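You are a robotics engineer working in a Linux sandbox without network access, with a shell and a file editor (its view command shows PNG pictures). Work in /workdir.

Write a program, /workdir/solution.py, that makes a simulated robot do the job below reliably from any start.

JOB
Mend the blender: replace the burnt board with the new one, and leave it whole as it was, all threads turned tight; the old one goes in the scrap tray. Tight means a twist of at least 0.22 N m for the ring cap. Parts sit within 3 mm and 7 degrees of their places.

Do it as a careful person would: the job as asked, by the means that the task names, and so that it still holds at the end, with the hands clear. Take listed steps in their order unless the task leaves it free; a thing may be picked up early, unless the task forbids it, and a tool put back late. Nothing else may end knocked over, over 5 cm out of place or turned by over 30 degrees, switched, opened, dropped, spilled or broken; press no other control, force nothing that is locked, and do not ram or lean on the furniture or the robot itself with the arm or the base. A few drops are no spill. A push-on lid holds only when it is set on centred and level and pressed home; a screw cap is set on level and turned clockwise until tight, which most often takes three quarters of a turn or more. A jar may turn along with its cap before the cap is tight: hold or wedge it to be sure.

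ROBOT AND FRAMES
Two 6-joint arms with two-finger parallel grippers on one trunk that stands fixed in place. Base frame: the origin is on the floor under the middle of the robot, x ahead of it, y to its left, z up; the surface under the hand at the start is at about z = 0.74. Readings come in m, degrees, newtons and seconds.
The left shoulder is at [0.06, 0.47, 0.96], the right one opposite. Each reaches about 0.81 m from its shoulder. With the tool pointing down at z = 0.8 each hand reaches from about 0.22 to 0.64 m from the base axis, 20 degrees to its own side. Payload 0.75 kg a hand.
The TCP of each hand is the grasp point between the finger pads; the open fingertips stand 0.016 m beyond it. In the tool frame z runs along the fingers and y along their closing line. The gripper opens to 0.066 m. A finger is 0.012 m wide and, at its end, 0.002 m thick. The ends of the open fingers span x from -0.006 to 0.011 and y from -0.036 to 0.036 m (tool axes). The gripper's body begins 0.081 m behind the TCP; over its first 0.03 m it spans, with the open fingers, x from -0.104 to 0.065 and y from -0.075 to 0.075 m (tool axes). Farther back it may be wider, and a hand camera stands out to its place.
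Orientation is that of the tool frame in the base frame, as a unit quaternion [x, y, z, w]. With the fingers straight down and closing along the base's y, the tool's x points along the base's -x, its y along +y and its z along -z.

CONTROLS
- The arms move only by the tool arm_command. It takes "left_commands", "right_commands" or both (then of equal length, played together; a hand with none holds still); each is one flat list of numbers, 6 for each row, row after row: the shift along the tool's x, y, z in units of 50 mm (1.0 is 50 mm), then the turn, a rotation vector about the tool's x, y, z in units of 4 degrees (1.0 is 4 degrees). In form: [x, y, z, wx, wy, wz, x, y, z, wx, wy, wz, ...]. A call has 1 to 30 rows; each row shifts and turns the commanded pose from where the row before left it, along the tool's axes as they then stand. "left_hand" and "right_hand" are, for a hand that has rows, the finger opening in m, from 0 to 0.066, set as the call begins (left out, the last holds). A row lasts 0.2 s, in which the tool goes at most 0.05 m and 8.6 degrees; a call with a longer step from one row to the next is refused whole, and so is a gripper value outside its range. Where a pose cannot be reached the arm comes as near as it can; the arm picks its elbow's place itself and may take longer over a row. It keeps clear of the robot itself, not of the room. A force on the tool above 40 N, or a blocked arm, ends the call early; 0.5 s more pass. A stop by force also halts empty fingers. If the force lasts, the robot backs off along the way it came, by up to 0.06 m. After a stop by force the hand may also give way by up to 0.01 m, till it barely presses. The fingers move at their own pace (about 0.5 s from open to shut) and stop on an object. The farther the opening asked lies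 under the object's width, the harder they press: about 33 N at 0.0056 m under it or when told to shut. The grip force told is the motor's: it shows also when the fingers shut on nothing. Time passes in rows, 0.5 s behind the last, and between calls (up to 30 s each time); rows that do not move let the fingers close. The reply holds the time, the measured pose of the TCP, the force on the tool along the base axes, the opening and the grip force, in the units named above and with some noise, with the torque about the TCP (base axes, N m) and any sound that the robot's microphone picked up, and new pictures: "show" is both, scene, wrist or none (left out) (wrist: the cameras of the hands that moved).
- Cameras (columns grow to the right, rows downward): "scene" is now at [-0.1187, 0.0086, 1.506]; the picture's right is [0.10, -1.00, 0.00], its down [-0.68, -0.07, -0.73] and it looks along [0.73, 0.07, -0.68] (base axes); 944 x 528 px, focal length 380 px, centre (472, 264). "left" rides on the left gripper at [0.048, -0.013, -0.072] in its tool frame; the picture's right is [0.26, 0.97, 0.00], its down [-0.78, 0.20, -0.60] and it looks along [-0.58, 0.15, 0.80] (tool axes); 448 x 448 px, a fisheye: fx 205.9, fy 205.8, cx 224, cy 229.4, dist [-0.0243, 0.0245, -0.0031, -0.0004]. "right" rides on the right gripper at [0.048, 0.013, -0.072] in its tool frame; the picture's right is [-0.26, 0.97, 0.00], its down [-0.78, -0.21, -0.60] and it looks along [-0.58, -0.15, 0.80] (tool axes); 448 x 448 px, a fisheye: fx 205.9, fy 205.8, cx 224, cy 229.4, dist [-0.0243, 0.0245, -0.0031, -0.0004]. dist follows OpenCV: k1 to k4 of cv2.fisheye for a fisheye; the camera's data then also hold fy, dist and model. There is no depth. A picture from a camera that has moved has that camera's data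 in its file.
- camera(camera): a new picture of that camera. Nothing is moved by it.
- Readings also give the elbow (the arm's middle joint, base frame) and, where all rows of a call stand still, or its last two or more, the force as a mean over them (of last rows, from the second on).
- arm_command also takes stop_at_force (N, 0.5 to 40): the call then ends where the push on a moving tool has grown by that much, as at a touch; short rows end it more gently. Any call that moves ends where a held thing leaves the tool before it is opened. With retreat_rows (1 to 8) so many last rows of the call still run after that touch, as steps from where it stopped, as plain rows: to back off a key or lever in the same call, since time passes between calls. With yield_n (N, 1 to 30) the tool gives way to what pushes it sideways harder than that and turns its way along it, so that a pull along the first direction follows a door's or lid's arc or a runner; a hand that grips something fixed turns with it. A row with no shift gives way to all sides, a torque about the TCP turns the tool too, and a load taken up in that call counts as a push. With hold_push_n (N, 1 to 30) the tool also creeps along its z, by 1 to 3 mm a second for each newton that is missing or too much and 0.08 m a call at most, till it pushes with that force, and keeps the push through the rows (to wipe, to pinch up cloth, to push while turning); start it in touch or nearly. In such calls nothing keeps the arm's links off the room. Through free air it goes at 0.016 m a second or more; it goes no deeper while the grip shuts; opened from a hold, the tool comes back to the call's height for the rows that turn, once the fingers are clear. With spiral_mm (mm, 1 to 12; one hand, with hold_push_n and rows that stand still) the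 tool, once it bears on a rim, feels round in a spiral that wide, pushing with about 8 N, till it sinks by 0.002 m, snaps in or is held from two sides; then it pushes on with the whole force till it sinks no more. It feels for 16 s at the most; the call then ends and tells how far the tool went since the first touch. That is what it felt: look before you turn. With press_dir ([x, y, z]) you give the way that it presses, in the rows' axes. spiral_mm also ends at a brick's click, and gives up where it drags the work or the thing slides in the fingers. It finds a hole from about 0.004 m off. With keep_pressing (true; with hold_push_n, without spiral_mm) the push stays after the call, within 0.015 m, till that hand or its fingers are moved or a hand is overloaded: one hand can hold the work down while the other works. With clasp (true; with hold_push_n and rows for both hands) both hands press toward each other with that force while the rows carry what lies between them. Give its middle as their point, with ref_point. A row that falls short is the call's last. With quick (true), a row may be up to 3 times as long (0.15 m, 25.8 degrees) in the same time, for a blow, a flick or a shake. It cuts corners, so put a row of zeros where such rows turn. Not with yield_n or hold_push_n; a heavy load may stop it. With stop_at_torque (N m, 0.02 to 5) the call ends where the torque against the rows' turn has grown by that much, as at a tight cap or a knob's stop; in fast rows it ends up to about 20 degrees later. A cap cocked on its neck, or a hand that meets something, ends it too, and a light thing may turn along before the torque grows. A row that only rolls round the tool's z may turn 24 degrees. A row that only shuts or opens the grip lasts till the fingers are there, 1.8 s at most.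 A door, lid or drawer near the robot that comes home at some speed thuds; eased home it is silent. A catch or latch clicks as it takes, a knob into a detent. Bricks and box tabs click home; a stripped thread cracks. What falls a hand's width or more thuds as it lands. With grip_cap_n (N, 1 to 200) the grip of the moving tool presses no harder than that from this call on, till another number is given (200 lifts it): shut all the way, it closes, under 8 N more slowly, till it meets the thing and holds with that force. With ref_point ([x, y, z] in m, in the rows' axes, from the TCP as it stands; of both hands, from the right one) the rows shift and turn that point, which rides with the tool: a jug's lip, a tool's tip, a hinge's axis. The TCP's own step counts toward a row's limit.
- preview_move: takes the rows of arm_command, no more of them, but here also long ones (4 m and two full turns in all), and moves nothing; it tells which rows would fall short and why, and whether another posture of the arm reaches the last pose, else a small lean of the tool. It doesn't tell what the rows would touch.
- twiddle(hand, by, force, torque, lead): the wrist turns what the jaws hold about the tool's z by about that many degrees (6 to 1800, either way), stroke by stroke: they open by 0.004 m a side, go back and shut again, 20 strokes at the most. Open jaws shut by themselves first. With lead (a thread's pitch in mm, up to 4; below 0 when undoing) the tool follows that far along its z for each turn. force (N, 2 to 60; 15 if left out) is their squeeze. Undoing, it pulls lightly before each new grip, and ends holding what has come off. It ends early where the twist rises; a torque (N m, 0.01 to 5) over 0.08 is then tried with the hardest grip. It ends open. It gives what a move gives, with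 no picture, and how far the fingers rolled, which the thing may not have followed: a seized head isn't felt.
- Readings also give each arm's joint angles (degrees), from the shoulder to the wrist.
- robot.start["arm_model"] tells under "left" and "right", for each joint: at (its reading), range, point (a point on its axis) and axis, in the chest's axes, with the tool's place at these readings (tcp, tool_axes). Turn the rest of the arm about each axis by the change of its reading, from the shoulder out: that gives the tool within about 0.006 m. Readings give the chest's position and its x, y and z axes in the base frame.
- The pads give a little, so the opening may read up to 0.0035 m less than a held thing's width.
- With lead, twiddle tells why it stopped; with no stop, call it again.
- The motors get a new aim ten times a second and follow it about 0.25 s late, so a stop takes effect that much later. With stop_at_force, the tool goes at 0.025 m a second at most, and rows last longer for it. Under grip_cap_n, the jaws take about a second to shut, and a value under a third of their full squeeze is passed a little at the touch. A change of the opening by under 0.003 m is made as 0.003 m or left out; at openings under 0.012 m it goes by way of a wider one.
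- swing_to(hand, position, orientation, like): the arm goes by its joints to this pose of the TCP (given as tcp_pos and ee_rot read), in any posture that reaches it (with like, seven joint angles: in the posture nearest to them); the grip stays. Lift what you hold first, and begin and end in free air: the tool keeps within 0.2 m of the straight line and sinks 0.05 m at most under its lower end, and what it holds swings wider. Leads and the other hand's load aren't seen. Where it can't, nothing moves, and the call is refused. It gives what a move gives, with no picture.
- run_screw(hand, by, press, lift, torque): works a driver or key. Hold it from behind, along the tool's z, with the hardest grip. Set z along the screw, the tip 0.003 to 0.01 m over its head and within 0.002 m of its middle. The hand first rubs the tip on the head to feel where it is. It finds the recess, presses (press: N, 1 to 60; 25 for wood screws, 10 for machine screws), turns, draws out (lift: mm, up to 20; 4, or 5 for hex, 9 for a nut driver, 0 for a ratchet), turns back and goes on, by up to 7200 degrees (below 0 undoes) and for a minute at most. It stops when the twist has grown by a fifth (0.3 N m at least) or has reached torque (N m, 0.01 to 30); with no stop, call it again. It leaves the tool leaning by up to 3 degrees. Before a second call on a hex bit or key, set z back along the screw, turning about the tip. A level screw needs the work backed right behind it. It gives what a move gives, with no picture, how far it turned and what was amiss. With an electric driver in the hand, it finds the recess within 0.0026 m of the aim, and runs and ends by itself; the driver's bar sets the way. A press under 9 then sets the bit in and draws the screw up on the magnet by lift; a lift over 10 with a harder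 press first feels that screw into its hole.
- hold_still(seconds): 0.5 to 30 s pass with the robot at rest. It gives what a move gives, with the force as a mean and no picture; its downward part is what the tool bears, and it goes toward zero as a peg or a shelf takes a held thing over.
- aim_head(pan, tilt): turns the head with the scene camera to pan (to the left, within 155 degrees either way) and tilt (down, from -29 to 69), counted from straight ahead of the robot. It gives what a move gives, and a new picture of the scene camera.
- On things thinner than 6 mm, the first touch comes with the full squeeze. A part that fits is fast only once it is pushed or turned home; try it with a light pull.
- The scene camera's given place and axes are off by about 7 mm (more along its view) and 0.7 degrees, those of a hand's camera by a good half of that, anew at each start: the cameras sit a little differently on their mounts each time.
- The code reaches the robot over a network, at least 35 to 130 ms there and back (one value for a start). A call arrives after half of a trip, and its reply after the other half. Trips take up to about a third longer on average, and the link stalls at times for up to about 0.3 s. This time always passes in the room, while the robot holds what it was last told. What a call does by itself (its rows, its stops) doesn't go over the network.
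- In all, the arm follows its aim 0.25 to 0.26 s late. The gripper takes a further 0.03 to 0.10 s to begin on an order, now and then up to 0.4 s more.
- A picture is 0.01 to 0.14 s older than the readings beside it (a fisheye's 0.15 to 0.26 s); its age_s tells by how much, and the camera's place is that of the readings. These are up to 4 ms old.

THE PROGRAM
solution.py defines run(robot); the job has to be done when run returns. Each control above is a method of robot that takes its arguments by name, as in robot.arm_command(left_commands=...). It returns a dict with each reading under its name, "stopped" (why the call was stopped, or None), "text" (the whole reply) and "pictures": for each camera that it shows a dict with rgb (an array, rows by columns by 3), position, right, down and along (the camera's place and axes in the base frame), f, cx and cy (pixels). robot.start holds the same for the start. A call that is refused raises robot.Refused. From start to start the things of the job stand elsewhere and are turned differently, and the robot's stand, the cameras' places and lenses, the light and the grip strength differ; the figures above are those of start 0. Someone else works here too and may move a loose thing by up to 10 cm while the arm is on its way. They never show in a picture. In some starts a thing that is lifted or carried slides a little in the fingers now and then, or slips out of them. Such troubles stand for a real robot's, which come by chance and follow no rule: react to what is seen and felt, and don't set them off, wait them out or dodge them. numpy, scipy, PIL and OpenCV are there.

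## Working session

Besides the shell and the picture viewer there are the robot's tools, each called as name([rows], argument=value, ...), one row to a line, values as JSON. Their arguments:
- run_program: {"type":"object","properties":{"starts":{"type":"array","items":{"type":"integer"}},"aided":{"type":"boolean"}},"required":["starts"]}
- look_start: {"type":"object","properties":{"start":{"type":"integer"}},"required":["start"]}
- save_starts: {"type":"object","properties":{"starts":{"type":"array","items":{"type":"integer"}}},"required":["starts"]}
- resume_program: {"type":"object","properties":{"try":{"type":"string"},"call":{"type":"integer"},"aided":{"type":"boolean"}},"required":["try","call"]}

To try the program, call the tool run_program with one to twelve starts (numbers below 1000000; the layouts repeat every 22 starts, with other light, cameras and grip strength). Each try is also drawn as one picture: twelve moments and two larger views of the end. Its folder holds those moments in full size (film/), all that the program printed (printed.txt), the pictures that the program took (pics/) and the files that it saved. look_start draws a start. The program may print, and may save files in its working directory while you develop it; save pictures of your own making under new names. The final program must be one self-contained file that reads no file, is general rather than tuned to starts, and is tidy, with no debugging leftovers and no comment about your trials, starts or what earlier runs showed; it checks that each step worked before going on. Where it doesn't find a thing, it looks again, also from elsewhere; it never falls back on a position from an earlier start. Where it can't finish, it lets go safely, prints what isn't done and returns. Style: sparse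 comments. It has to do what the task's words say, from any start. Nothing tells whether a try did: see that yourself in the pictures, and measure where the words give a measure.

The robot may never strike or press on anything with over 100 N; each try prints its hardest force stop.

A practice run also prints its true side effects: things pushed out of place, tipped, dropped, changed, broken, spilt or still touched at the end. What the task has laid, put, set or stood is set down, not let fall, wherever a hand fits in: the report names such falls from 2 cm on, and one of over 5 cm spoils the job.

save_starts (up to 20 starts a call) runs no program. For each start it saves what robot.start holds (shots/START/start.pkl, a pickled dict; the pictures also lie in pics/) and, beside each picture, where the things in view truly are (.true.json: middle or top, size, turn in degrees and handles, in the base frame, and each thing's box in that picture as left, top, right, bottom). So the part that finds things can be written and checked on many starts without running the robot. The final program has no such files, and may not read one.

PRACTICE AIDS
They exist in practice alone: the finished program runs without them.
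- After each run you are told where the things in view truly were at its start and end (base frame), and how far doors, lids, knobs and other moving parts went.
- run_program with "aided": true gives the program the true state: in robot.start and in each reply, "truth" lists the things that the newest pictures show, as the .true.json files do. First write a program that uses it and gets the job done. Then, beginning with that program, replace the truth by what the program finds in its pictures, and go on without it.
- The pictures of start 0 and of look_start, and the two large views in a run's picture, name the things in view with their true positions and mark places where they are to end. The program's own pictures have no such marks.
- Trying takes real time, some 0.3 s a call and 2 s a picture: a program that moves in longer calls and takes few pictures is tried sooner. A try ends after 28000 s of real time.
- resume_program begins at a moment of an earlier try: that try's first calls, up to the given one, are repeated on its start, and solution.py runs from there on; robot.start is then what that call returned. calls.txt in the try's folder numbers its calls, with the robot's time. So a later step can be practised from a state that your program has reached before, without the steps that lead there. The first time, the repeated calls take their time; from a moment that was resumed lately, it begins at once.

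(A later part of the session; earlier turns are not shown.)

View /workdir/runs/095_start329/film.png

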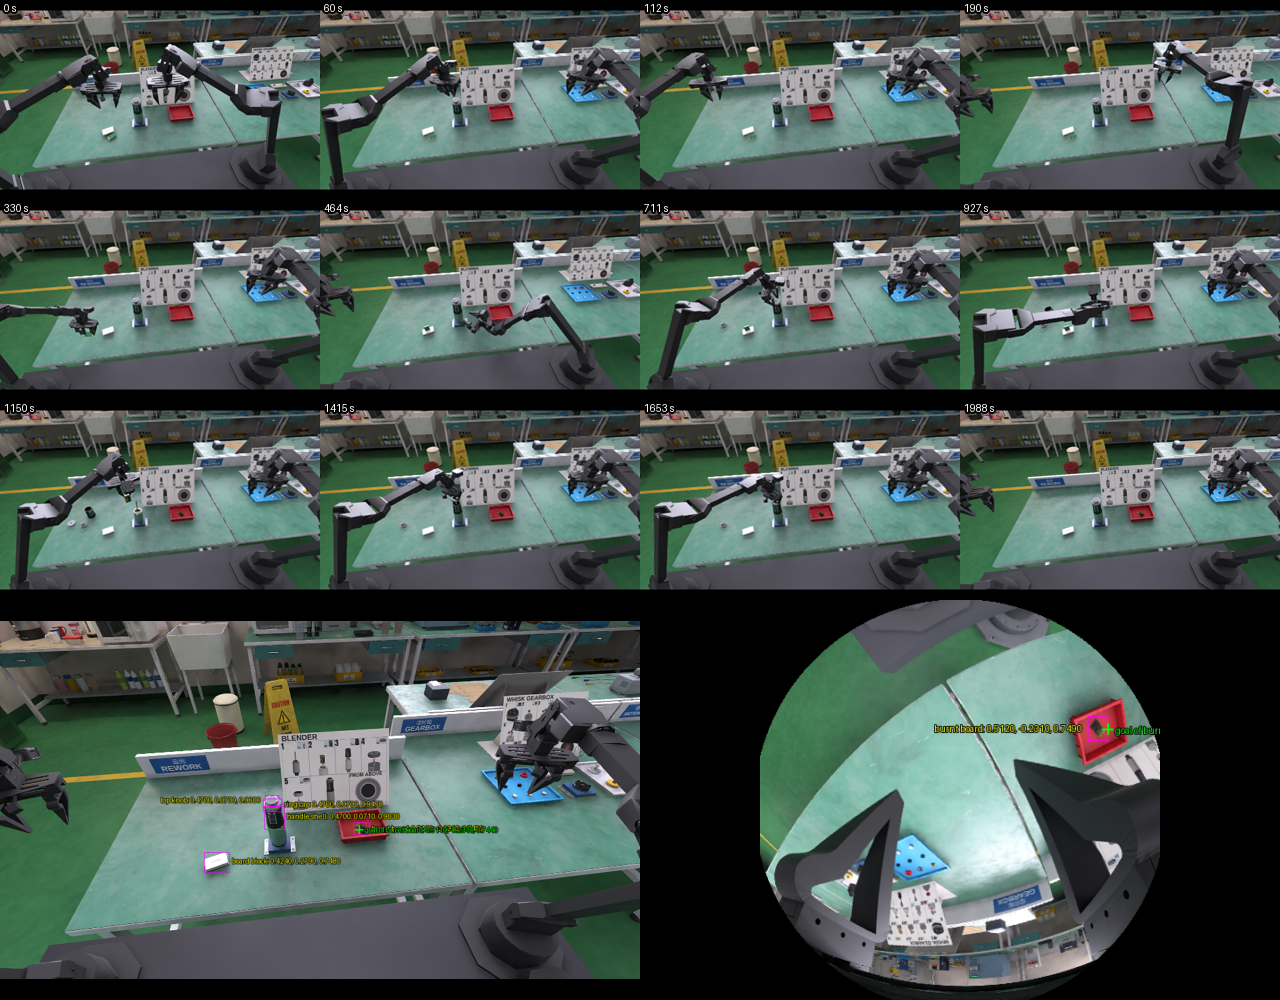

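```bash
cd /workdir
ls runs/095_start329; for s in 325 326 327 328 329 330 331 332 333 334 335 336; do echo "== $s: $(cat runs/095_start$s/printed.txt | head -5)"; done; cat src/60_job.py
```

```text
calls.txt
film
film.png
pics
printed.txt
solution.py
== 325: 
== 326: 
== 327: 
== 328: 
== 329: 
== 330: stand_board: the new board has turned in the fingers
== 331: 
== 332: scrap_burnt: the burnt board is not where it was
== 333: 
== 334: fit_ring: the ring cap is not where it was
== 335: stand_board: the new board is not where it was
== 336: 
PITCH, THREAD, FIRM = 0.00125, 0.004, 0.42
TIP = EX * 0.026
STROKE = LOW, HIGH = -60, 60


def shell_stayed(p, before, after):
    """Whether the wall under a lifted part is seen to have stayed behind rather than to have followed the hand."""
    facing = about(EZ, bearing(p - before.camera()[0]))
    wall = np.array([circle(0.025, -depth, LIGHT, 120)[45:76, :3] for depth in np.arange(0.013, 0.06, 0.002)])
    wall = wall @ facing.T + p
    was = before.sample(before.project(wall))
    stayed, followed = [abs(after.sample(shot.project(wall)) - was).mean() for shot in (after, before)]
    log('pull', stayed, followed)
    return followed > 0.8 * stayed


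def spindle_stayed(p, before, after):
    """Whether the brass spindle has gone from the hole of the lifted ring cap."""
    hole = before.project(p + lattice(*[np.linspace(-0.005, 0.005, 21)] * 2, [0.004]))[None]
    was, now = [np.percentile(shot.sample(hole) @ GOLD, 95) for shot in (before, after)]
    log('pull', was, now)
    return now < 0.6 * was + 5


def from_above(lean, roll):
    """A grasp on the edges of a standing board; with a roll of 180 the hand camera faces its bare back."""
    return np.array([-0.019, 0, -0.001]), UPRIGHT.T @ leaning(0, lean, roll)


class Job(Bench):
    """The steps of the repair. Each can be begun anew after a mishap."""

    def __init__(self, robot):
        super().__init__(robot)
        self.burnt.seated, self.holding, self.seats = True, False, {}
        self.facing = self.wound = 0

    def can_take(self, arm, thing, p, R, grasp):
        pose, margin = hand(p, R, grasp), -0.005 * thing.perched(p, R)
        return self.fits(arm, [pose, raised(pose, 0.045)], thing.opening(grasp), self.obstacles(thing), margin)

    def grasps(self, arm, thing, p, R, **ways):
        return (grasp for grasp in thing.grasps(R, **ways) if self.can_take(arm, thing, p, R, grasp))

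    def laying(self, arm, thing, grasp, taker, useful):
        """A place and turn in which a hand can lay a thing down so that it is of use to the hand that takes it next."""
        near = self.nest.p + ([-0.1, 0.3, 0] if arm is taker is self.left else [-0.08, -0.14, 0])
        for spot in self.spots(near, 0.06, thing)[:60]:
            yaws = np.arange(0, 360, 20)
            for yaw in yaws[abs(wrap(yaws - self.left.outward(spot) + 90)).argsort()]:
                p, R = thing.lying(spot, yaw, grasp)
                farther = p + heading(taker.outward(p)) * 0.014
                if self.can_take(arm, thing, p, R, grasp) and useful(p, R) and useful(farther, R):
                    return p, R
        return None

    def in_block(self, yaw):
        """The pose of a board that stands in the block with its bare back toward the yaw, counted from the block's."""
        return self.block.p + EZ * 0.014, self.block.R @ about(EZ, yaw) @ UPRIGHT

    def in_slot(self):
        return self.body.p + self.body.R @ [-0.006, 0, 0.026], self.body.R @ UPRIGHT

    def entering(self):
        """The pose of the held board in the slot, a little aslant if the arm falls short of the upright one."""
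        p, R = self.in_slot()
        for axes in [R @ about(EY, -tilt) for tilt in range(8)]:
            pose = p + (R - axes) @ TIP, axes
            if self.left.reaches(raised(hand(*pose, self.board.grasp), 0.025)):
                return pose
        raise Trouble("the slot is out of reach")

    def standing_plan(self, p, R):
        """A slanting grasp on the lying new board that serves to stand it in the block, and the way it then faces."""
        for grasp in self.grasps(self.left, self.board, p, R, leans=(39, 34, 29), rolls=[180], skews=[0], sides=[0]):
            for yaw in (180, 0):
                poses = [raised(hand(*self.in_block(yaw), grasp), height) for height in (0, 0.03)]
                if self.fits(self.left, poses, 0.046, self.obstacles(self.board)):
                    return grasp, yaw
        return None

    def scrapping_plan(self, p, R):
        """A grasp on the lying burnt board with which the right hand can lay it in the tray, and its pose there."""
        right, burnt, tray = self.right, self.burnt, self.tray
        for grasp in self.grasps(right, burnt, p, R, skews=[0]):
            for yaw in np.arange(0, 360, 15):
                place = raised(burnt.lying(tray.p, right.outward(tray.p) + yaw, grasp), 0.004)
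                if self.can_take(right, burnt, *place, grasp):
                    return grasp, place
        return None

    def top_grasp(self, p, R):
        """The easiest grasp from above on the standing board with which it goes into the blender."""
        options = []
        for roll, lean in product((180, 0), range(-15, 25, 3)):
            grasp = from_above(lean, roll)
            poses = [raised(hand(*place, grasp), height) for place in ((p, R), self.in_slot()) for height in (0, 0.025)]
            if self.left.reaches(*poses[:2]) and self.left.reaches(*poses[2:]):
                options.append((abs(lean) / 2 - roll - self.left.ease(*poses), grasp))
        return min(options, key=lambda option: option[0])[1] if options else None

    def round_grasp(self, p, depth, height, turns=()):
        """A grasp to lift and turn a round part with the left arm: upright, but leaning to keep the elbow bent."""
        left, other, options = self.left, self.right.bulk(), []
        moves = [(0, 0), (height, 0), *product([THREAD], turns)]
        for lean, swing in product(range(0, 44, 4), (0, -25, -50) if self.holding else [0]):
            grasp = -EZ * depth, leaning(swing, lean)
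            poses = [hand(p + EZ * rise, self.radial(p, angle), grasp) for rise, angle in moves]
            if self.fits(left, poses, 0.056, other, 0.002):
                options.append((lean - swing / 10 - left.ease(*poses), grasp))
        if not options:
            raise Trouble("the blender is out of the left arm's reach")
        return min(options, key=lambda option: option[0])[1]

    def radial(self, p, turned=0):
        return about(EZ, self.left.outward(p) + turned)

    def seat(self, thing, place, tip, rim, aim=None, lenience=0.0):
        """Lowers a thing into its seat, whose rim is that far above; where it bears on the rim, tries beside."""
        arm, axes = thing.arm, thing.grasp[1]
        for k in range(12):
            p, R = place()
            pose = hand(p + heading(137.5 * k) * 0.0006 * k**0.5, R, thing.grasp)
            arm.settle(*raised(pose, rim + 0.006), 0.0015, thing.in_tool(tip))
            height = arm.lower(*pose, -0.008, thing.in_tool(tip), guided=rim)
            if height < 0.6 * min(rim, 0.013) + k * lenience:
                return
            arm.line(*raised(pose, rim + 0.012), 0.004)
            shot = self.check_hold(thing)
            if norm(rotvec(axes.T @ thing.grasp[1])) > 0.22:
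                raise Trouble(f"the {thing.name} has turned in the fingers")
            if aim:
                aim.p = aim.p + EZ * np.clip(height - rim, 0, 0.006) / 2
                self.glance(shot, aim)
        raise Trouble(f"the {thing.name} does not go into its place")

    def lay(self, thing, useful=lambda p, R: True):
        """Puts a held thing down near the hand that holds it."""
        place = self.laying(thing.arm, thing, thing.grasp, thing.arm, useful)
        if not place:
            raise Trouble(f"there is no room for the {thing.name}")
        self.put(thing, *place)

    def move_over(self, thing, taker, plan):
        """Lays a thing, with whichever hand gets at it, where there is a plan for it."""
        for arm in self.arms:
            if next(self.grasps(arm, thing, thing.p, thing.R), None):
                if arm is not thing.seen_by:
                    self.find(thing, arm)
                for grasp in self.grasps(arm, thing, thing.p, thing.R):
                    place = self.laying(arm, thing, grasp, taker, plan)
                    if place:
                        self.take(arm, thing, grasp)
                        self.lift(thing, EZ * 0.045)
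                        self.put(thing, *place)
                        return self.find(thing, taker)
        raise Trouble(f"neither hand can get at the {thing.name}")

    def take_up(self, thing, arm, plan):
        """Picks a thing up by a plan, moving it first if there is none; returns the rest of the plan."""
        for _ in range(5):
            if not plan(thing.p, thing.R):
                self.move_over(thing, arm, plan)
            elif arm is not thing.seen_by:
                self.find(thing, arm)
            else:
                grasp, rest = plan(thing.p, thing.R)
                self.take(arm, thing, grasp)
                self.lift(thing, EZ * 0.04)
                return rest
        raise Trouble(f"the {thing.name} does not lie well")

    def fetch(self, part, grasp):
        """Picks a round part up from the table; one that has fallen over is first set up, by quarter turns."""
        left = self.left

        def plan(p, R):
            if upright(R):
                return self.can_take(left, part, p, R, grasp) and (grasp, True)
            leans = {0: [], 90: [54], 180: [48]}[attitude(R[:, 2])]
            return next(zip(self.grasps(left, part, p, R, leans=leans, rolls=[180]), [False]), None)

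        for _ in range(5):
            if self.take_up(part, left, plan):
                return
            self.lay(part, plan)
            self.find(part)
        raise Trouble(f"the {part.name} cannot be set upright")

    def stand_board(self):
        """Stands the new board in the block, contacts down, so that it can be taken from above."""
        board, left = self.board, self.left
        if board.seated:
            return
        self.find(self.block, left)
        self.find(board)
        self.facing = self.take_up(board, left, self.standing_plan)
        place = partial(self.in_block, self.facing)
        self.travel(left, raised(hand(*place(), board.grasp), 0.041))
        for height in (0.036, 0.025):
            left.settle(*raised(hand(*place(), board.grasp), height), 0.003)
            self.glance(self.check_hold(board), self.block)
        self.seat(board, place, TIP, 0.0115, self.block)
        self.let_go(board, *place())

    def holding_pose(self, foot):
        """Where the right hand grips the blender from the side, as deep, low and level as it reaches."""
        right, azimuth = self.right, self.right.outward(foot)
        for short, height, lean in product((-0.005, -0.001, 0.003, 0.005), (0.075, 0.09, 0.108), (90, 86, 82)):
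            R = leaning(azimuth, lean)
            p = foot + EZ * height - R @ PAD - heading(azimuth) * short
            q = right.solve(p, R)
            if q is not None and q[1] < LIMITS[1, 1] - 0.01 and q[4] < -0.18:
                return p, R
        return None

    def hold_body(self):
        """The right hand holds the body down in its nest, if it reaches that far."""
        right, foot, azimuth = self.right, self.nest.p, self.right.outward(self.nest.p)
        back, outline = -heading(azimuth), np.vstack([NEST, placed(SEAM, 0, self.nest.R.T @ about(EZ, azimuth))])
        pose = self.holding_pose(foot + back * 0.012)
        if not pose:
            return
        self.travel(right, (pose[0] + back * 0.058, pose[1]))
        right.grip(OPEN)
        right.settle(pose[0] + back * 0.043, pose[1], 0.002)
        guesses = product(foot + np.vstack([np.eye(3), -np.eye(3)]) * 0.006, [self.nest.R])
        spread = [0.006, 0.006, 0.004, 0.3, 0.3, 2]
        support, seen, _ = best_fit(outline, [right.look()], guesses, spread, reaches=(10, 6, 3, 2, 2))
        pose = self.holding_pose(seen if support > 0.35 else foot) or pose
        right.settle(pose[0] + back * 0.025, pose[1], 0.0015)
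        right.line(*pose, 0.005)
        right.relax()
        self.holding = 0.052 < right.grip(0) < 0.06
        right.relax()
        if not self.holding:
            self.release_body()

    def release_body(self):
        self.right.grip(OPEN)
        self.holding = False
        self.right.withdraw()
        self.retire(self.right)

    def sight(self, part):
        """Finds a round part and tells whether it is on the blender; the first time, notes how it sits there."""
        self.find(part)
        part.seated = part.p[2] > BODY_TOP
        if upright(part.R):
            part.R = level(part.R) if part is not self.ring and part in self.seats else self.radial(part.p)
        self.seats.setdefault(part, (part.p, part.R))
        return part.seated

    def place_on(self, part, below):
        """The pose that a part had on the blender, over the axis of the one below it."""
        p, R = self.seats[part]
        return at_height(below.p, p[2]), R

    def sits(self, part, below, margin):
        """Whether a part is seen squarely on the one below it, and no higher than it was."""
        seated, off = self.sight(part), part.p - self.place_on(part, below)[0]
        log('sits', part.name, mm(off))
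        return seated and off[2] < margin and norm(off[:2]) < 0.0035

    def pull_off(self, part, stayed, aside=0.0):
        """Lifts a part a little and, if the blender stays behind, right off; tells whether it came."""
        left = self.left
        before, (p, R), left.heard = left.look(), left.pose(), ""
        for shift in (aside, aside + EZ * 0.015, EZ * 0.015):
            short = -left.line(p + shift, R, 0.002)[2]
        if "pop" not in left.heard and (short > 0.006 or not stayed(part.p, before, left.look())):
            left.line(p, R, 0.003)
            return False
        self.lift(part, EZ * 0.021)
        return True

    def park(self, part):
        for spot in self.spots(self.nest.p + [0.01, 0.4, 0], 0.075):
            p = at_height(spot, part.rest)
            pose = hand(p, self.radial(p), part.grasp)
            if self.fits(self.left, [pose, raised(pose, 0.06)], OPEN, self.surroundings(self.left), 0.01):
                return self.put(part, p, self.radial(p))
        raise Trouble(f"there is no room for the {part.name}")

    def remove_knob(self):
        """Pulls the knob off; a body that is not held is wedged in its nest by a push to the side."""
        knob = self.knob
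        if self.sight(knob):
            self.retire(self.left)
            self.hold_body()
            self.take(self.left, knob, self.round_grasp(knob.p, knob.depth, 0.04))
            if not self.pull_off(knob, shell_stayed, knob.R[:, 1] * (0 if self.holding else 0.017)):
                raise Trouble("the knob does not come off")
            self.park(knob)
            self.release_body()

    def wind(self, grasp, start, end):
        """Turns the hand about the ring cap's axis."""
        angles = spaced(start, end, 6)[1:]
        self.left.track(self.left.plan([hand(self.ring.p, self.radial(self.ring.p, a), grasp) for a in angles]))

    def regrip(self, grasp, start, end):
        left, ring = self.left, self.ring
        left.relax()
        left.grip(OPEN)
        self.wind(grasp, start, end)
        left.resync()
        left.settle(*hand(ring.p, self.radial(ring.p, end), grasp), 0.0015)
        left.relax()
        left.grip(0)
        if not ring.gripped():
            raise Trouble("the fingers have lost the ring cap")

    def ring_grasp(self):
        return self.round_grasp(self.seats[self.ring][0], self.ring.depth, 0.04, STROKE)

    def remove_ring(self):
        ring = self.ring
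        if not self.sight(ring):
            return
        grasp, at = self.ring_grasp(), 0
        self.take(self.left, ring, grasp)
        risen, top = ring.p[2] - self.seats[ring][0][2], self.seats[ring][0][2] + THREAD
        undone = 360 * max(risen - 0.001, 0) / PITCH
        while undone < 2500:
            self.wind(grasp, at, HIGH)
            ring.p, undone = at_height(ring.p, min(ring.p[2] + PITCH * (HIGH - at) / 360, top)), undone + HIGH - at
            at = 0 if undone > 1250 and at else LOW
            self.regrip(grasp, HIGH, at)
            if at == 0:
                ring.attach(self.left)
                if self.pull_off(ring, spindle_stayed):
                    return self.park(ring)
                self.regrip(grasp, 0, 0)
        raise Trouble("the ring cap does not come off")

    def take_shell(self):
        shell = self.shell
        grasp = self.round_grasp(self.seats[shell][0], shell.depth, 0.115)
        if not shell.seated:
            return self.fetch(shell, grasp)
        self.take(self.left, shell, grasp)
        self.lift(shell, EZ * 0.012, 0.002)
        self.lift(shell, EZ * 0.1)

    def remove_shell(self):
        if self.sight(self.shell):
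            self.take_shell()
            self.park(self.shell)

    def remove_burnt(self):
        """Draws the burnt board out of its slot and lays it down for the right hand."""
        burnt, body, left = self.burnt, self.body, self.left
        if not burnt.seated:
            return
        self.find(body, left)
        burnt.p, burnt.R = self.seats[burnt] = self.in_slot()
        grasp = np.array([-0.014, 0, -0.002]), UPRIGHT.T @ leaning(0, 55)
        place = self.laying(left, burnt, grasp, self.right, self.scrapping_plan)
        if not place:
            raise Trouble("there is no room to hand the burnt board over")
        self.take(left, burnt, grasp, body)
        self.lift(burnt, EZ * 0.02, 0.003)
        self.lift(burnt, body.R @ [-0.04, 0, 0.01])
        self.put(burnt, *place)

    def scrapped(self):
        return (abs((self.burnt.p - self.tray.p) @ self.tray.R)[:2] < [0.05, 0.07]).all()

    def scrap_burnt(self):
        burnt, tray, right = self.burnt, self.tray, self.right
        self.find(tray, right)
        self.find(burnt)
        if not self.scrapped():
            self.put(burnt, *self.take_up(burnt, right, self.scrapping_plan), tray)
            self.find(burnt, right)
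        if not self.scrapped():
            raise Trouble("the burnt board is not in the tray")

    def clear_block(self):
        """Moves away the parts that have fallen against the block, as far as the left hand gets at them."""
        for part in (self.knob, self.ring, self.shell):
            if norm((part.middle() - self.block.p)[:2]) < 0.08:
                self.find(part)
                if next(self.grasps(self.left, part, part.p, part.R), None):
                    self.move_over(part, self.left, lambda p, R: True)

    def find_standing_board(self):
        self.find(self.block, self.left)
        self.facing += 180 * (self.in_block(self.facing)[1][:, 2] @ self.board.R[:, 2] < 0)
        self.board.p, self.board.R = self.seats[self.board] = self.in_block(self.facing)

    def draw_block(self):
        """Draws the block, by the board in it, just near enough for a grasp from above."""
        board, block, left = self.board, self.block, self.left
        toward = unit((SHOULDER["left"] - board.p) * FLAT)
        need = next(by for by in np.arange(0, 0.2, 0.004) if self.top_grasp(board.p + toward * by, board.R))
        way = toward * (need + 0.009)
        self.take(left, board, board.grasp, block)
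        left.line(left.pose()[0] + way + EZ * 0.002, left.pose()[1], 0.003)
        block.p = block.p + way
        self.let_go(board, *self.in_block(self.facing))
        self.find_standing_board()

    def board_stands(self):
        """Whether the green back of the new board is seen in the slot, at once or on a look from its side."""
        board, left = self.board, self.left
        if board.greenness([left.look()], 0) > 0.2:
            return True
        views = (raised(hand(*self.in_slot(), from_above(lean, 180)), 0.04) for lean in range(0, 45, 5))
        self.travel(left, next(filter(left.reaches, views)))
        return board.greenness([left.look()], 0) > 0.2

    def fit_board(self):
        board, body, left = self.board, self.body, self.left
        self.clear_block()
        self.stand_board()
        self.find(body, left)
        self.find_standing_board()
        if not self.top_grasp(board.p, board.R):
            self.draw_block()
        grasp = self.top_grasp(board.p, board.R)
        if not grasp:
            raise Trouble("the board block is too far away")
        self.take(left, board, grasp, self.block)
        self.lift(board, EZ * 0.035, 0.004)
        self.check_hold(board)
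        p, R = raised(hand(*self.entering(), board.grasp), 0.025)
        self.travel(left, (p + body.R @ [-0.045, 0, 0.008], R))
        left.line(p - body.R[:, 0] * 0.006, R, 0.008)
        self.glance(self.check_hold(board), body)
        self.seat(board, self.entering, TIP, 0.0135, body)
        self.let_go(board, *self.in_slot())
        if not self.board_stands():
            board.p, board.seated = at_height(board.p, board.rest), False
            raise Trouble("the new board is not in the slot")

    def bring(self, part, p, R, height):
        self.travel(self.left, raised(hand(p, R, part.grasp), height))
        self.left.settle(*raised(hand(p, R, part.grasp), height - 0.005), 0.002)
        self.check_hold(part)

    def set_shell(self):
        shell, foot = self.shell, -EZ * self.shell.height
        p, R = self.place_on(shell, self.body)
        self.take_shell()
        self.bring(shell, p, R, 0.113)
        if self.left.lower(*hand(p, R, shell.grasp), 0.022, shell.in_tool(foot), 0.007) > 0.03:
            raise Trouble("the shell does not go over the board")
        self.check_hold(shell)
        self.seat(shell, lambda: (p, R), foot, 0.006, lenience=0.001)
        self.let_go(shell, p, R)

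    def feel(self, p, start, end):
        """Turns the held shell by small steps; returns the angle at which it resists, if it does."""
        sense = np.sign(end - start)
        for angle in np.arange(start, end, 3 * sense):
            self.left.line(*hand(p, self.radial(p, angle), self.shell.grasp))
            if -sense * self.left.twist() > 0.3:
                return angle
        return None

    def finds_key(self):
        """Turns the shell under a light push; if the body's key stops it both ways, leaves it midway."""
        shell, left = self.shell, self.left
        if not self.sight(shell):
            raise Trouble("the shell is not on the blender")
        shell.R, p = self.radial(shell.p, HIGH / 2), self.place_on(shell, self.body)[0] - EZ * 0.002
        self.take(left, shell, self.round_grasp(p, shell.depth, 0.04, STROKE))
        one = self.feel(p, HIGH / 2, LOW)
        other = None if one is None else self.feel(p, one, one + 36)
        if other is not None:
            left.line(*hand(p, self.radial(p, one + 0.57 * (other - one)), shell.grasp))
        self.let_go(shell, p, shell.R)
        return other is not None

    def fit_shell(self):
        if not self.sits(self.shell, self.body, 0.003):
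            self.set_shell()
        if not (any(self.finds_key() for _ in range(6)) and self.sits(self.shell, self.body, 0.003)):
            raise Trouble("the shell does not sit right")

    def set_ring(self):
        ring = self.ring
        p, R = raised(self.place_on(ring, self.shell), THREAD)
        self.fetch(ring, self.ring_grasp())
        self.bring(ring, p, R, 0.038)
        self.seat(ring, lambda: (p, R), -EZ * 0.012, 0.018)
        self.let_go(ring, p, R)
        self.wound = 0
        if not self.sight(ring):
            raise Trouble("the ring cap is not on the blender")

    def screw(self, grasp, at):
        """Turns the ring cap clockwise until it resists or the stroke ends; returns the angle reached."""
        while True:
            step = min(20 if self.wound < 900 else 4, at - LOW)
            self.wind(grasp, at, at - step)
            at, self.wound = at - step, self.wound + step
            if at == LOW or self.left.twist() > FIRM:
                return at

    def tighten(self):
        """Screws the ring cap down until it resists in two grips running; tells whether it came to that."""
        ring, left, grasp, start, resisted = self.ring, self.left, self.ring_grasp(), 0, False
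        self.take(left, ring, grasp)
        for _ in range(18):
            end = self.screw(grasp, start)
            if tight := resisted and end > start - 25:
                # Ease the body off the nest's key.
                left.relax()
                self.wind(grasp, end + 3, end + 6)
                break
            ring.p = at_height(ring.p, max(ring.p[2] - PITCH * (start - end) / 360, self.seats[ring][0][2]))
            self.regrip(grasp, end, HIGH)
            start, resisted = HIGH, end > LOW
        self.let_go(ring, ring.p, ring.R)
        return tight

    def fit_ring(self):
        ring = self.ring
        if not self.sight(ring):
            self.set_ring()
        if not self.tighten():
            # It looks the same either way up, but its thread takes only one way.
            self.remove_ring()
            ring.p, ring.R = ring.resting(ring.p, ring.R @ OVERTURNED)
            raise Trouble("the ring cap does not get tight")
        if not self.sits(ring, self.shell, 0.0025):
            self.remove_ring()
            raise Trouble("the ring cap does not go all the way down")

    def set_knob(self):
        knob = self.knob
        p, R = self.place_on(knob, self.ring)
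        self.fetch(knob, self.round_grasp(p, knob.depth, 0.04))
        self.bring(knob, p, R, 0.033)
        self.seat(knob, lambda: (p, R), -EZ * 0.013, 0.009)
        self.let_go(knob, p, R)
        if not self.sight(knob):
            raise Trouble("the knob is not on the blender")

    def press_knob(self):
        """Presses the knob with the fingertips until it snaps home."""
        knob, left = self.knob, self.left
        p, R = self.place_on(knob, knob)
        aim, axes = pose = hand(p, R, self.round_grasp(p, -0.005, 0.04))
        self.travel(left, raised(pose, 0.03))
        left.grip(0.012)
        left.settle(*raised(pose, 0.012), 0.002)
        for _ in range(9):
            if "snap" not in left.heard and left.read("wrist_force")[2] < 30:
                left.line(aim, axes, 0.002)
                aim = aim - EZ * 0.003 - 0.6 * FLAT * left.error(*pose)
        left.withdraw()

    def fit_knob(self):
        knob, left = self.knob, self.left
        left.heard = ""
        if not self.sight(knob):
            self.set_knob()
        if "snap" not in left.heard:
            self.press_knob()
        if not self.sits(knob, self.ring, 0.0025 if "snap" in left.heard else 0.0008):
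            raise Trouble("the knob does not snap home")

    def rest(self):
        self.retire(*self.arms)

    def recover(self):
        """Gets both hands empty and into free air."""
        for arm in self.arms:
            thing = self.held(arm)
            if thing and not thing.seated and not thing.gripped():
                thing.follow()
                # What is lost right over its seat is looked for there first.
                thing.seated = thing in self.seats and norm((thing.p - self.seats[thing][0])[:2]) < 0.02
                thing.p = self.seats[thing][0] if thing.seated else at_height(thing.p, thing.rest)
            if thing and (thing.seated or not thing.gripped()):
                thing.arm = None
            if not self.held(arm):
                arm.loosen()
            arm.withdraw()
        self.holding = False
        for thing in filter(None, map(self.held, self.arms)):
            self.lay(thing)

    def leave(self):
        self.recover()
        self.rest()

    def persist(self, step):
        """Tries a step several times; tells whether it was done."""
        for attempt in range(7):
            try:
                if attempt:
                    self.recover()
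                step()
                return True
            except Exception as trouble:
                print(f"{step.__name__}: {trouble}")
                log(traceback.format_exc())
        return False

    def steps(self):
        return [self.survey, self.stand_board, self.remove_knob, self.remove_ring, self.remove_shell, self.remove_burnt,
                self.scrap_burnt, self.fit_board, self.fit_shell, self.fit_ring, self.fit_knob, self.rest]


def run(robot):
    job = Job(robot)
    undone = list(dropwhile(job.persist, job.steps()))
    if undone:
        job.persist(job.leave)
        print("Not done:", ", ".join(step.__name__.replace("_", " ") for step in undone))
```

```bash
cd /workdir && cat dev/core.py; cat dev/stub.py; ls runs | tail -60 | tr '\n' ' '; ls runs/094_start*/ | head -20
```

```text
import os,glob,pickle,sys,time,traceback,functools
for f in sorted(glob.glob('/workdir/src/*.py')): exec(compile(open(f).read(),f,'exec'))
np.set_printoptions(precision=4, suppress=True, linewidth=200)
VERB=[0];COUNT=[0];TAG=[''];LOG=[None];DEPTH=[0];JOB=[None]
def log(*a):
    if LOG[0]: print('  '*DEPTH[0]+' '.join(str(x) for x in a),file=LOG[0],flush=True)
def mm(v): return '('+' '.join('%.1f'%(x*1e3) for x in np.ravel(v))+')'
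def ang(R): return '[yaw %.1f z %s]'%(bearing(R[:,0]) if abs(R[2,0])<.7 else bearing(R[:,2]),np.degrees(np.arcsin(R[2].clip(-1,1))).round(1))
TRUE={'knob':'top knob','shell':'handle shell','open body':'blender body','blender':'blender body'}
def truth(r,name):
    for t in r.get('truth') or []:
        if t['name']==TRUE.get(name,name) and 'centre' in t: return t
def tr(thing):
    t=truth(JOB[0].left.readings,thing.name)
    return '' if not t else 'TRUE %s yaw %s tilt %s z %s'%(t['centre'],t['yaw'],t['tilt'],t['foot_top_z'])
def say(thing): return thing.name+(' ?' if thing.p is None else ' '+mm(thing.p)+ang(thing.R))+' '+tr(thing)
def dump(shot,readings,tag):
    a=shot.arm;j=JOB[0]
    d=dict(pic=shot.lens,cam=a.side if a else 'scene',tag=tag,truth=readings.get('truth'),read={k:v for k,v in readings.items() if k not in('pictures','text','truth')},cal=a and (a.offset.copy(),a.shift.copy(),a.eye),
           things=j and {t.name:(t.p,t.R,t.grasp if t.arm else None) for t in j.things})
    pickle.dump(d,open(f'p{COUNT[0]:03d}_{d["cam"]}_{tag}.pkl','wb'));shot.name=COUNT[0];COUNT[0]+=1
_look=Arm.look
def look(self):
    s=_look(self);f=sys._getframe(1)
    while f.f_code.co_name in('wrapper','look'): f=f.f_back
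    t=f.f_locals.get('thing') or f.f_locals.get('part');dump(s,self.readings,f.f_code.co_name.strip('<>').replace('_','')+('-'+t.name.split()[0] if t else ''));log('pic',s.name);return s
Arm.look=look
def traced(cls,name,before=None,after=None):
    g=getattr(cls,name)
    def wrapper(self,*a,**k):
        if before: log(name,before(self,*a,**k))
        DEPTH[0]+=bool(before)
        try: r=g(self,*a,**k)
        finally: DEPTH[0]-=bool(before)
        if after: log(name,'->',after(self,r,*a,**k))
        return r
    wrapper.__name__=name;setattr(cls,name,wrapper)
def instrument():
    F=lambda s:'F %s Tz %.2f'%(s.read('wrist_force'),s.read('wrist_torque')[2])
    traced(Arm,'line',after=lambda s,r,p,*a,**k:s.side[0]+' '+mm(p)+' err '+mm(r)+' '+F(s)+(' lag %s'%(np.degrees(s.joints()-s.command).round(2)) if VERB[0] else ''))
    traced(Arm,'lower',lambda s,p,*a,**k:mm(p),lambda s,r,*a,**k:mm(r))
    traced(Arm,'grip',after=lambda s,r,*a,**k:'%s %s %.4f %sN'%(s.side[0],a,r,s.read('grip_force')))
    traced(Arm,'travel',after=lambda s,r,p,*a,**k:s.side[0]+' '+mm(p)+' err '+mm(s.pose()[0]-p)+' q '+str(np.degrees(s.joints()).round()))
    traced(Job,'wind',after=lambda s,r,g,a,b,*x,**k:tr(s.ring)[25:40]+tr(s.shell)[25:40]+'%d %d off %s '%(a,b,mm(s.left.pose()[0]+s.left.pose()[1]@PAD-s.ring.p-g[0]))+F(s.left)+' T6 %.2f'%(s.left.read('wrist_torque')@s.left.pose()[1][:,2])+' lag6 %.1f w %.4f'%(np.degrees(s.left.joints()-s.left.command)[5],s.left.read('grip_width')))
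    for n in 'inspect glance take close_on'.split():
        if hasattr(Job,n): traced(Job,n,lambda s,a,t,*x,**k:say(t),lambda s,r,a,t,*x,**k:'%s %s'%(r,say(t)))
    for n in 'find check_hold put seat pull_off let_go'.split():
        if hasattr(Job,n): traced(Job,n,lambda s,t,*x,**k:t.name+(' grasp '+mm(t.grasp[0]) if t.arm else ''),lambda s,r,t,*x,**k:'%s %s'%('' if isinstance(r,Shot) else r,say(t))+(' grasp '+mm(t.grasp[0]) if t.arm else ''))
    for n in('refine','search','calibrate'):
        def w(*a,_g=globals()[n],_n=n,**k):
            r=_g(*a,**k)
            if _n=='refine': log('refine %.2f'%r[0],'moved',mm(r[1]-a[2]),np.degrees(rotvec(a[3].T@r[2])).round(1))
            elif _n=='search': log('search',[('%.2f'%x[0],mm(x[1]),round(bearing(x[2][:,0]))) for x in r])
            else: log('calibrate',np.degrees(a[0].offset).round(1),mm(a[0].shift),mm(a[0].eye[0]),len(r))
            return r
        globals()[n]=w
class Proxy:
    def __init__(s,robot,n=0): s.robot,s.n,s.start,s.Refused=robot,n,robot.start,robot.Refused
    def __getattr__(s,k):
        def f(**kw):
            try: r=getattr(s.robot,k)(**kw);s.n+=1
            except s.Refused as e: s.n+=1;log('!! refused',k,str(e)[:200]);raise
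            for l in r['text'].splitlines():
                if l.split(':')[0] not in r or l.startswith('heard'): log('!!',l[:300])
            if r.get('stopped'): log('!! stopped',r['stopped'])
            return r
        return f
def checkpoint(job,robot,name):
    keep=job.close_ups;job.close_ups=[]
    for a in job.arms: a.robot=None
    r=job.left.readings;pics=r.pop('pictures',None)
    pickle.dump((robot.n,job),open(f'ck_{name}.pkl','wb'));log('== CHECKPOINT',name,'call',robot.n,'t',r['t'],'real %.0f'%(time.time()-T0),'cpu %.0f'%time.process_time())
    job.close_ups=keep;r['pictures']=pics
    for a in job.arms: a.robot=robot
T0=time.time()
def develop(robot,resume=None,until=None,extra=None,begin=None,prepare=None):
    LOG[0]=open('log.txt','w');instrument();robot=Proxy(robot);first=None
    if robot.start['t']>1 and not resume:
        best=[]
        for f in glob.glob('/workdir/runs/*/log.txt'):
            for l in open(f):
                if 'CHECKPOINT' in l: w=l.split();best.append((abs(float(w[6])-robot.start['t']),f.split('/')[-2],w[2]))
        def gap(b):
            r=pickle.load(open('/workdir/runs/%s/ck_%s.pkl'%b[1:],'rb'))[1].left.readings
            return b[0]*.001+sum(norm(np.subtract(r[k],robot.start[k])) for k in('left_tcp_pos','right_tcp_pos'))
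        resume=min(sorted(best)[:6],key=gap)[1:];print('resuming',resume)
    if resume:
        robot.n,job=pickle.load(open('/workdir/runs/%s/ck_%s.pkl'%resume,'rb'));first=resume[1];job.left.readings.update(robot.start)
        for a in job.arms: a.robot=robot
        fresh=Job(type('R',(),dict(start=pickle.load(open('/workdir/shots/0/start.pkl','rb')))))
        for a,b in zip(job.things,fresh.things):
            a.__class__=b.__class__;a.outline,a.rough,a.solid=b.outline,b.rough,b.solid
            for k in("looks","outlines","diameter","depth","tapered"):
                if hasattr(b,k): setattr(a,k,getattr(b,k))
            for k,v in b.__dict__.items(): a.__dict__.setdefault(k,v)
        for k,v in fresh.__dict__.items(): job.__dict__.setdefault(k,v)
    else: job=Job(robot)
    JOB[0]=job;steps=job.steps();names=[s.__name__ for s in steps];first=begin or first
    if prepare: prepare(job,robot)
    try:
        for step in steps[names.index(first) if first else 0:]:
            checkpoint(job,robot,step.__name__)
            if step.__name__==until: break
            if not job.persist(step): raise Trouble('given up')
        if extra: extra(job,robot)
        print('DONE',job.left.readings['t'],robot.n,COUNT[0])
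    except Exception as e:
        log(traceback.format_exc());print('FAILED in',step.__name__,repr(e)[:200]);job.left.look()
def loadshots(pats,arms=None,cal=False):
    """shots from saved pictures; arms are shared per side"""
    arms={} if arms is None else arms;out=[]
    for pat in [pats] if isinstance(pats,str) else pats:
        for f in sorted(glob.glob(pat)):
            d=pickle.load(open(f,'rb'));h=d['cam'];a=None
            if h!='scene':
                r=dict(d['read'],pictures={h:d['pic']})
                if h not in arms: arms[h]=Arm(None,r,h)
                a=arms[h];a.readings=r
                if cal: a.offset,a.shift,a.eye=d['cal']
            s=Shot(d['pic'],a);s.truth=d['truth'];s.name=f;s.things=d.get('things');out.append(s)
    return out
def rect(shot,p,R,w,h,step=.0001):
    G=np.stack(np.meshgrid(np.arange(-w/2,w/2,step),np.arange(h/2,-h/2,-step),[0]),-1)[:,:,0]
    im=cv2.remap(shot.lens['rgb'][...,::-1].copy(),np.float32(shot.project(G@R.T+p)),None,cv2.INTER_CUBIC)
    for k in np.arange(-int(w/.01),int(w/.01)+1)*.005:
        X=int((k+w/2)/step);cv2.line(im,(X,0),(X,8),(0,255,255));cv2.putText(im,'%d'%round(k*1e3),(X-8,20),0,.35,(0,255,255))
    for k in np.arange(-int(h/.01),int(h/.01)+1)*.005:
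        Y=int((h/2-k)/step);cv2.line(im,(0,Y),(8,Y),(0,255,255));cv2.putText(im,'%d'%round(k*1e3),(10,Y+4),0,.35,(0,255,255))
    return im
def over(shot,outline,p,R,size=120,px=400,text=''):
    uv=shot.project(placed(outline,p,R)[:,:3]);c=np.median(uv,0);size=max(size,int(np.ptp(uv,axis=0).max()*1.25));size=min(size,440);sc=px/size
    M=np.array([[sc,0,px/2-sc*c[0]],[0,sc,px/2-sc*c[1]]]);im=cv2.warpAffine(shot.lens['rgb'][...,::-1].copy(),M,(px,px),flags=cv2.INTER_CUBIC)
    for u,ok in zip(uv@M[:,:2].T+M[:,2],shot.shows(uv)): cv2.circle(im,tuple(np.int32(np.clip(u,-999,999)*16)),20,(255,0,255) if ok else (255,255,0),-1,cv2.LINE_AA,4)
    cv2.putText(im,text,(3,14),0,.45,(0,255,255));return im

def slips(chance=.3,only=None,seed=0,span=(3,32)):
    """development only: lets held things go in mid-carry, to exercise the recovery"""
    def prepare(job,robot):
        rng=np.random.default_rng(int(np.asarray(robot.start['pictures']['left']['rgb'],np.int64).sum())+seed if robot.start.get('pictures') and 'left' in robot.start['pictures'] else seed)
        S=dict(left=None,step=None,fired=set());_lift,_persist,_let,inner=Job.lift,Job.persist,Job.let_go,robot.robot
        def persist(s,step): S['step']=step.__name__;return _persist(s,step)
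        def lift(s,thing,*a,**k):
            key=S['step']
            if key not in S['fired'] and S['left'] is None:
                S['fired'].add(key)
                if rng.random()<(chance if only is None else only.get(key,0)): S['left']=int(rng.integers(*span));S['arm']=thing.arm.side
            return _lift(s,thing,*a,**k)
        def let_go(s,*a,**k): S['left']=None;return _let(s,*a,**k)
        Job.lift,Job.persist,Job.let_go=lift,persist,let_go
        class Dropper:
            Refused=inner.Refused
            def __getattr__(s,k): return getattr(inner,k)
            def arm_command(s,**kw):
                key=S.get('arm','')+'_commands'
                if S['left'] is None or key not in kw: return inner.arm_command(**kw)
                rows=np.reshape(kw[key],(-1,6));moving=np.cumsum(abs(rows).max(1)>1e-6)
                if moving[-1]<S['left']: S['left']-=moving[-1];return inner.arm_command(**kw)
                n=int(np.argmax(moving>=S['left']))+1;S['left']=None;side=S['arm']
                r=inner.arm_command(**{key:rows[:n].ravel().tolist()})
                inner.arm_command(**{key:[0.]*18,side+'_hand':min(r[side+'_grip_width']+.008,OPEN)})
                r=inner.arm_command(**{key:[0.]*18,side+'_hand':0.});robot.n+=2
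                p=np.array(r[side+'_tcp_pos']);print('  [drop]',S['step'],mm(p),'rel',mm(p-job.nest.p),'w %.3f'%r[side+'_grip_width']);log('!! DROP',mm(p))
                arm=getattr(job,side);arm.readings.update(r);arm.resync();r=dict(arm.readings)
                return dict(r,stopped='dropped')
        robot.robot=Dropper()
    return prepare

def over_block(chance=.4):
    """development only: lets round parts go over the board block, to exercise the recovery"""
    def prepare(job,robot):
        rng=np.random.default_rng(int(np.asarray(robot.start['pictures']['left']['rgb'],np.int64).sum()));fired=set();left=job.left
        def hook(name):
            g=getattr(Job,name)
            def f(s,part,*a,**k):
                if (name,part.name) not in fired:
                    fired.add((name,part.name))
                    if rng.random()<chance:
                        for _ in range(20):
                            d=heading(rng.uniform(0,360));d=d/max(abs(d[0])/.022,abs(d[1])/.035)
                            spot=s.block.p+s.block.R@(d+unit(d)*rng.uniform(-.012,.006))
                            p=at_height(spot,(.825 if name=='park' else .785)+part.height+rng.uniform(0,.04));pose=hand(p,s.radial(p),part.grasp)
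                            if left.reaches(pose): break
                        else: return g(s,part,*a,**k)
                        s.travel(left,pose);left.grip(OPEN);left.grip(0);r=left.look();t=truth(left.readings,part.name)
                        print('  [drop]',name,part.name,t and (mm((t['centre']-s.block.p)@s.block.R),t['tilt']));log('!! DROP',say(part))
                        raise Trouble('dropped')
                return g(s,part,*a,**k)
            setattr(Job,name,f)
        hook('park');hook('bring')
    return prepare
import sys; sys.path.insert(0,'/workdir/dev')
from core import *
def run(robot): develop(robot)
089_start48112 089_start5830 089_start655321 089_start77003 089_start7717 089_start901234 090_start11 090_start117 090_start123 090_start12345 090_start14 090_start169 090_start192 090_start217 090_start223 090_start226 090_start289 090_start313 091_start1 091_start11 091_start2 091_start3 091_start4 091_start5 092_start0 092_start1 092_start11 092_start2 092_start3 092_start5 092_start6 092_start7 092_start8 092_start9 093_start10 093_start12 093_start13 093_start14 093_start15 093_start16 093_start17 093_start18 093_start19 093_start20 094_start20 094_start21 094_start4 094_start9 095_start325 095_start326 095_start327 095_start328 095_start329 095_start330 095_start331 095_start332 095_start333 095_start334 095_start335 095_start336 runs/094_start20/:
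calls.txt
ck_fit_board.pkl
ck_fit_knob.pkl
ck_fit_ring.pkl
ck_fit_shell.pkl
ck_remove_burnt.pkl
ck_remove_knob.pkl
ck_remove_ring.pkl
ck_remove_shell.pkl
ck_rest.pkl
ck_scrap_burnt.pkl
ck_stand_board.pkl
ck_survey.pkl
film
film.png
log.txt
p000_left_lookaround.pkl
p001_left_lookaround.pkl
p002_left_lookaround.pkl
```

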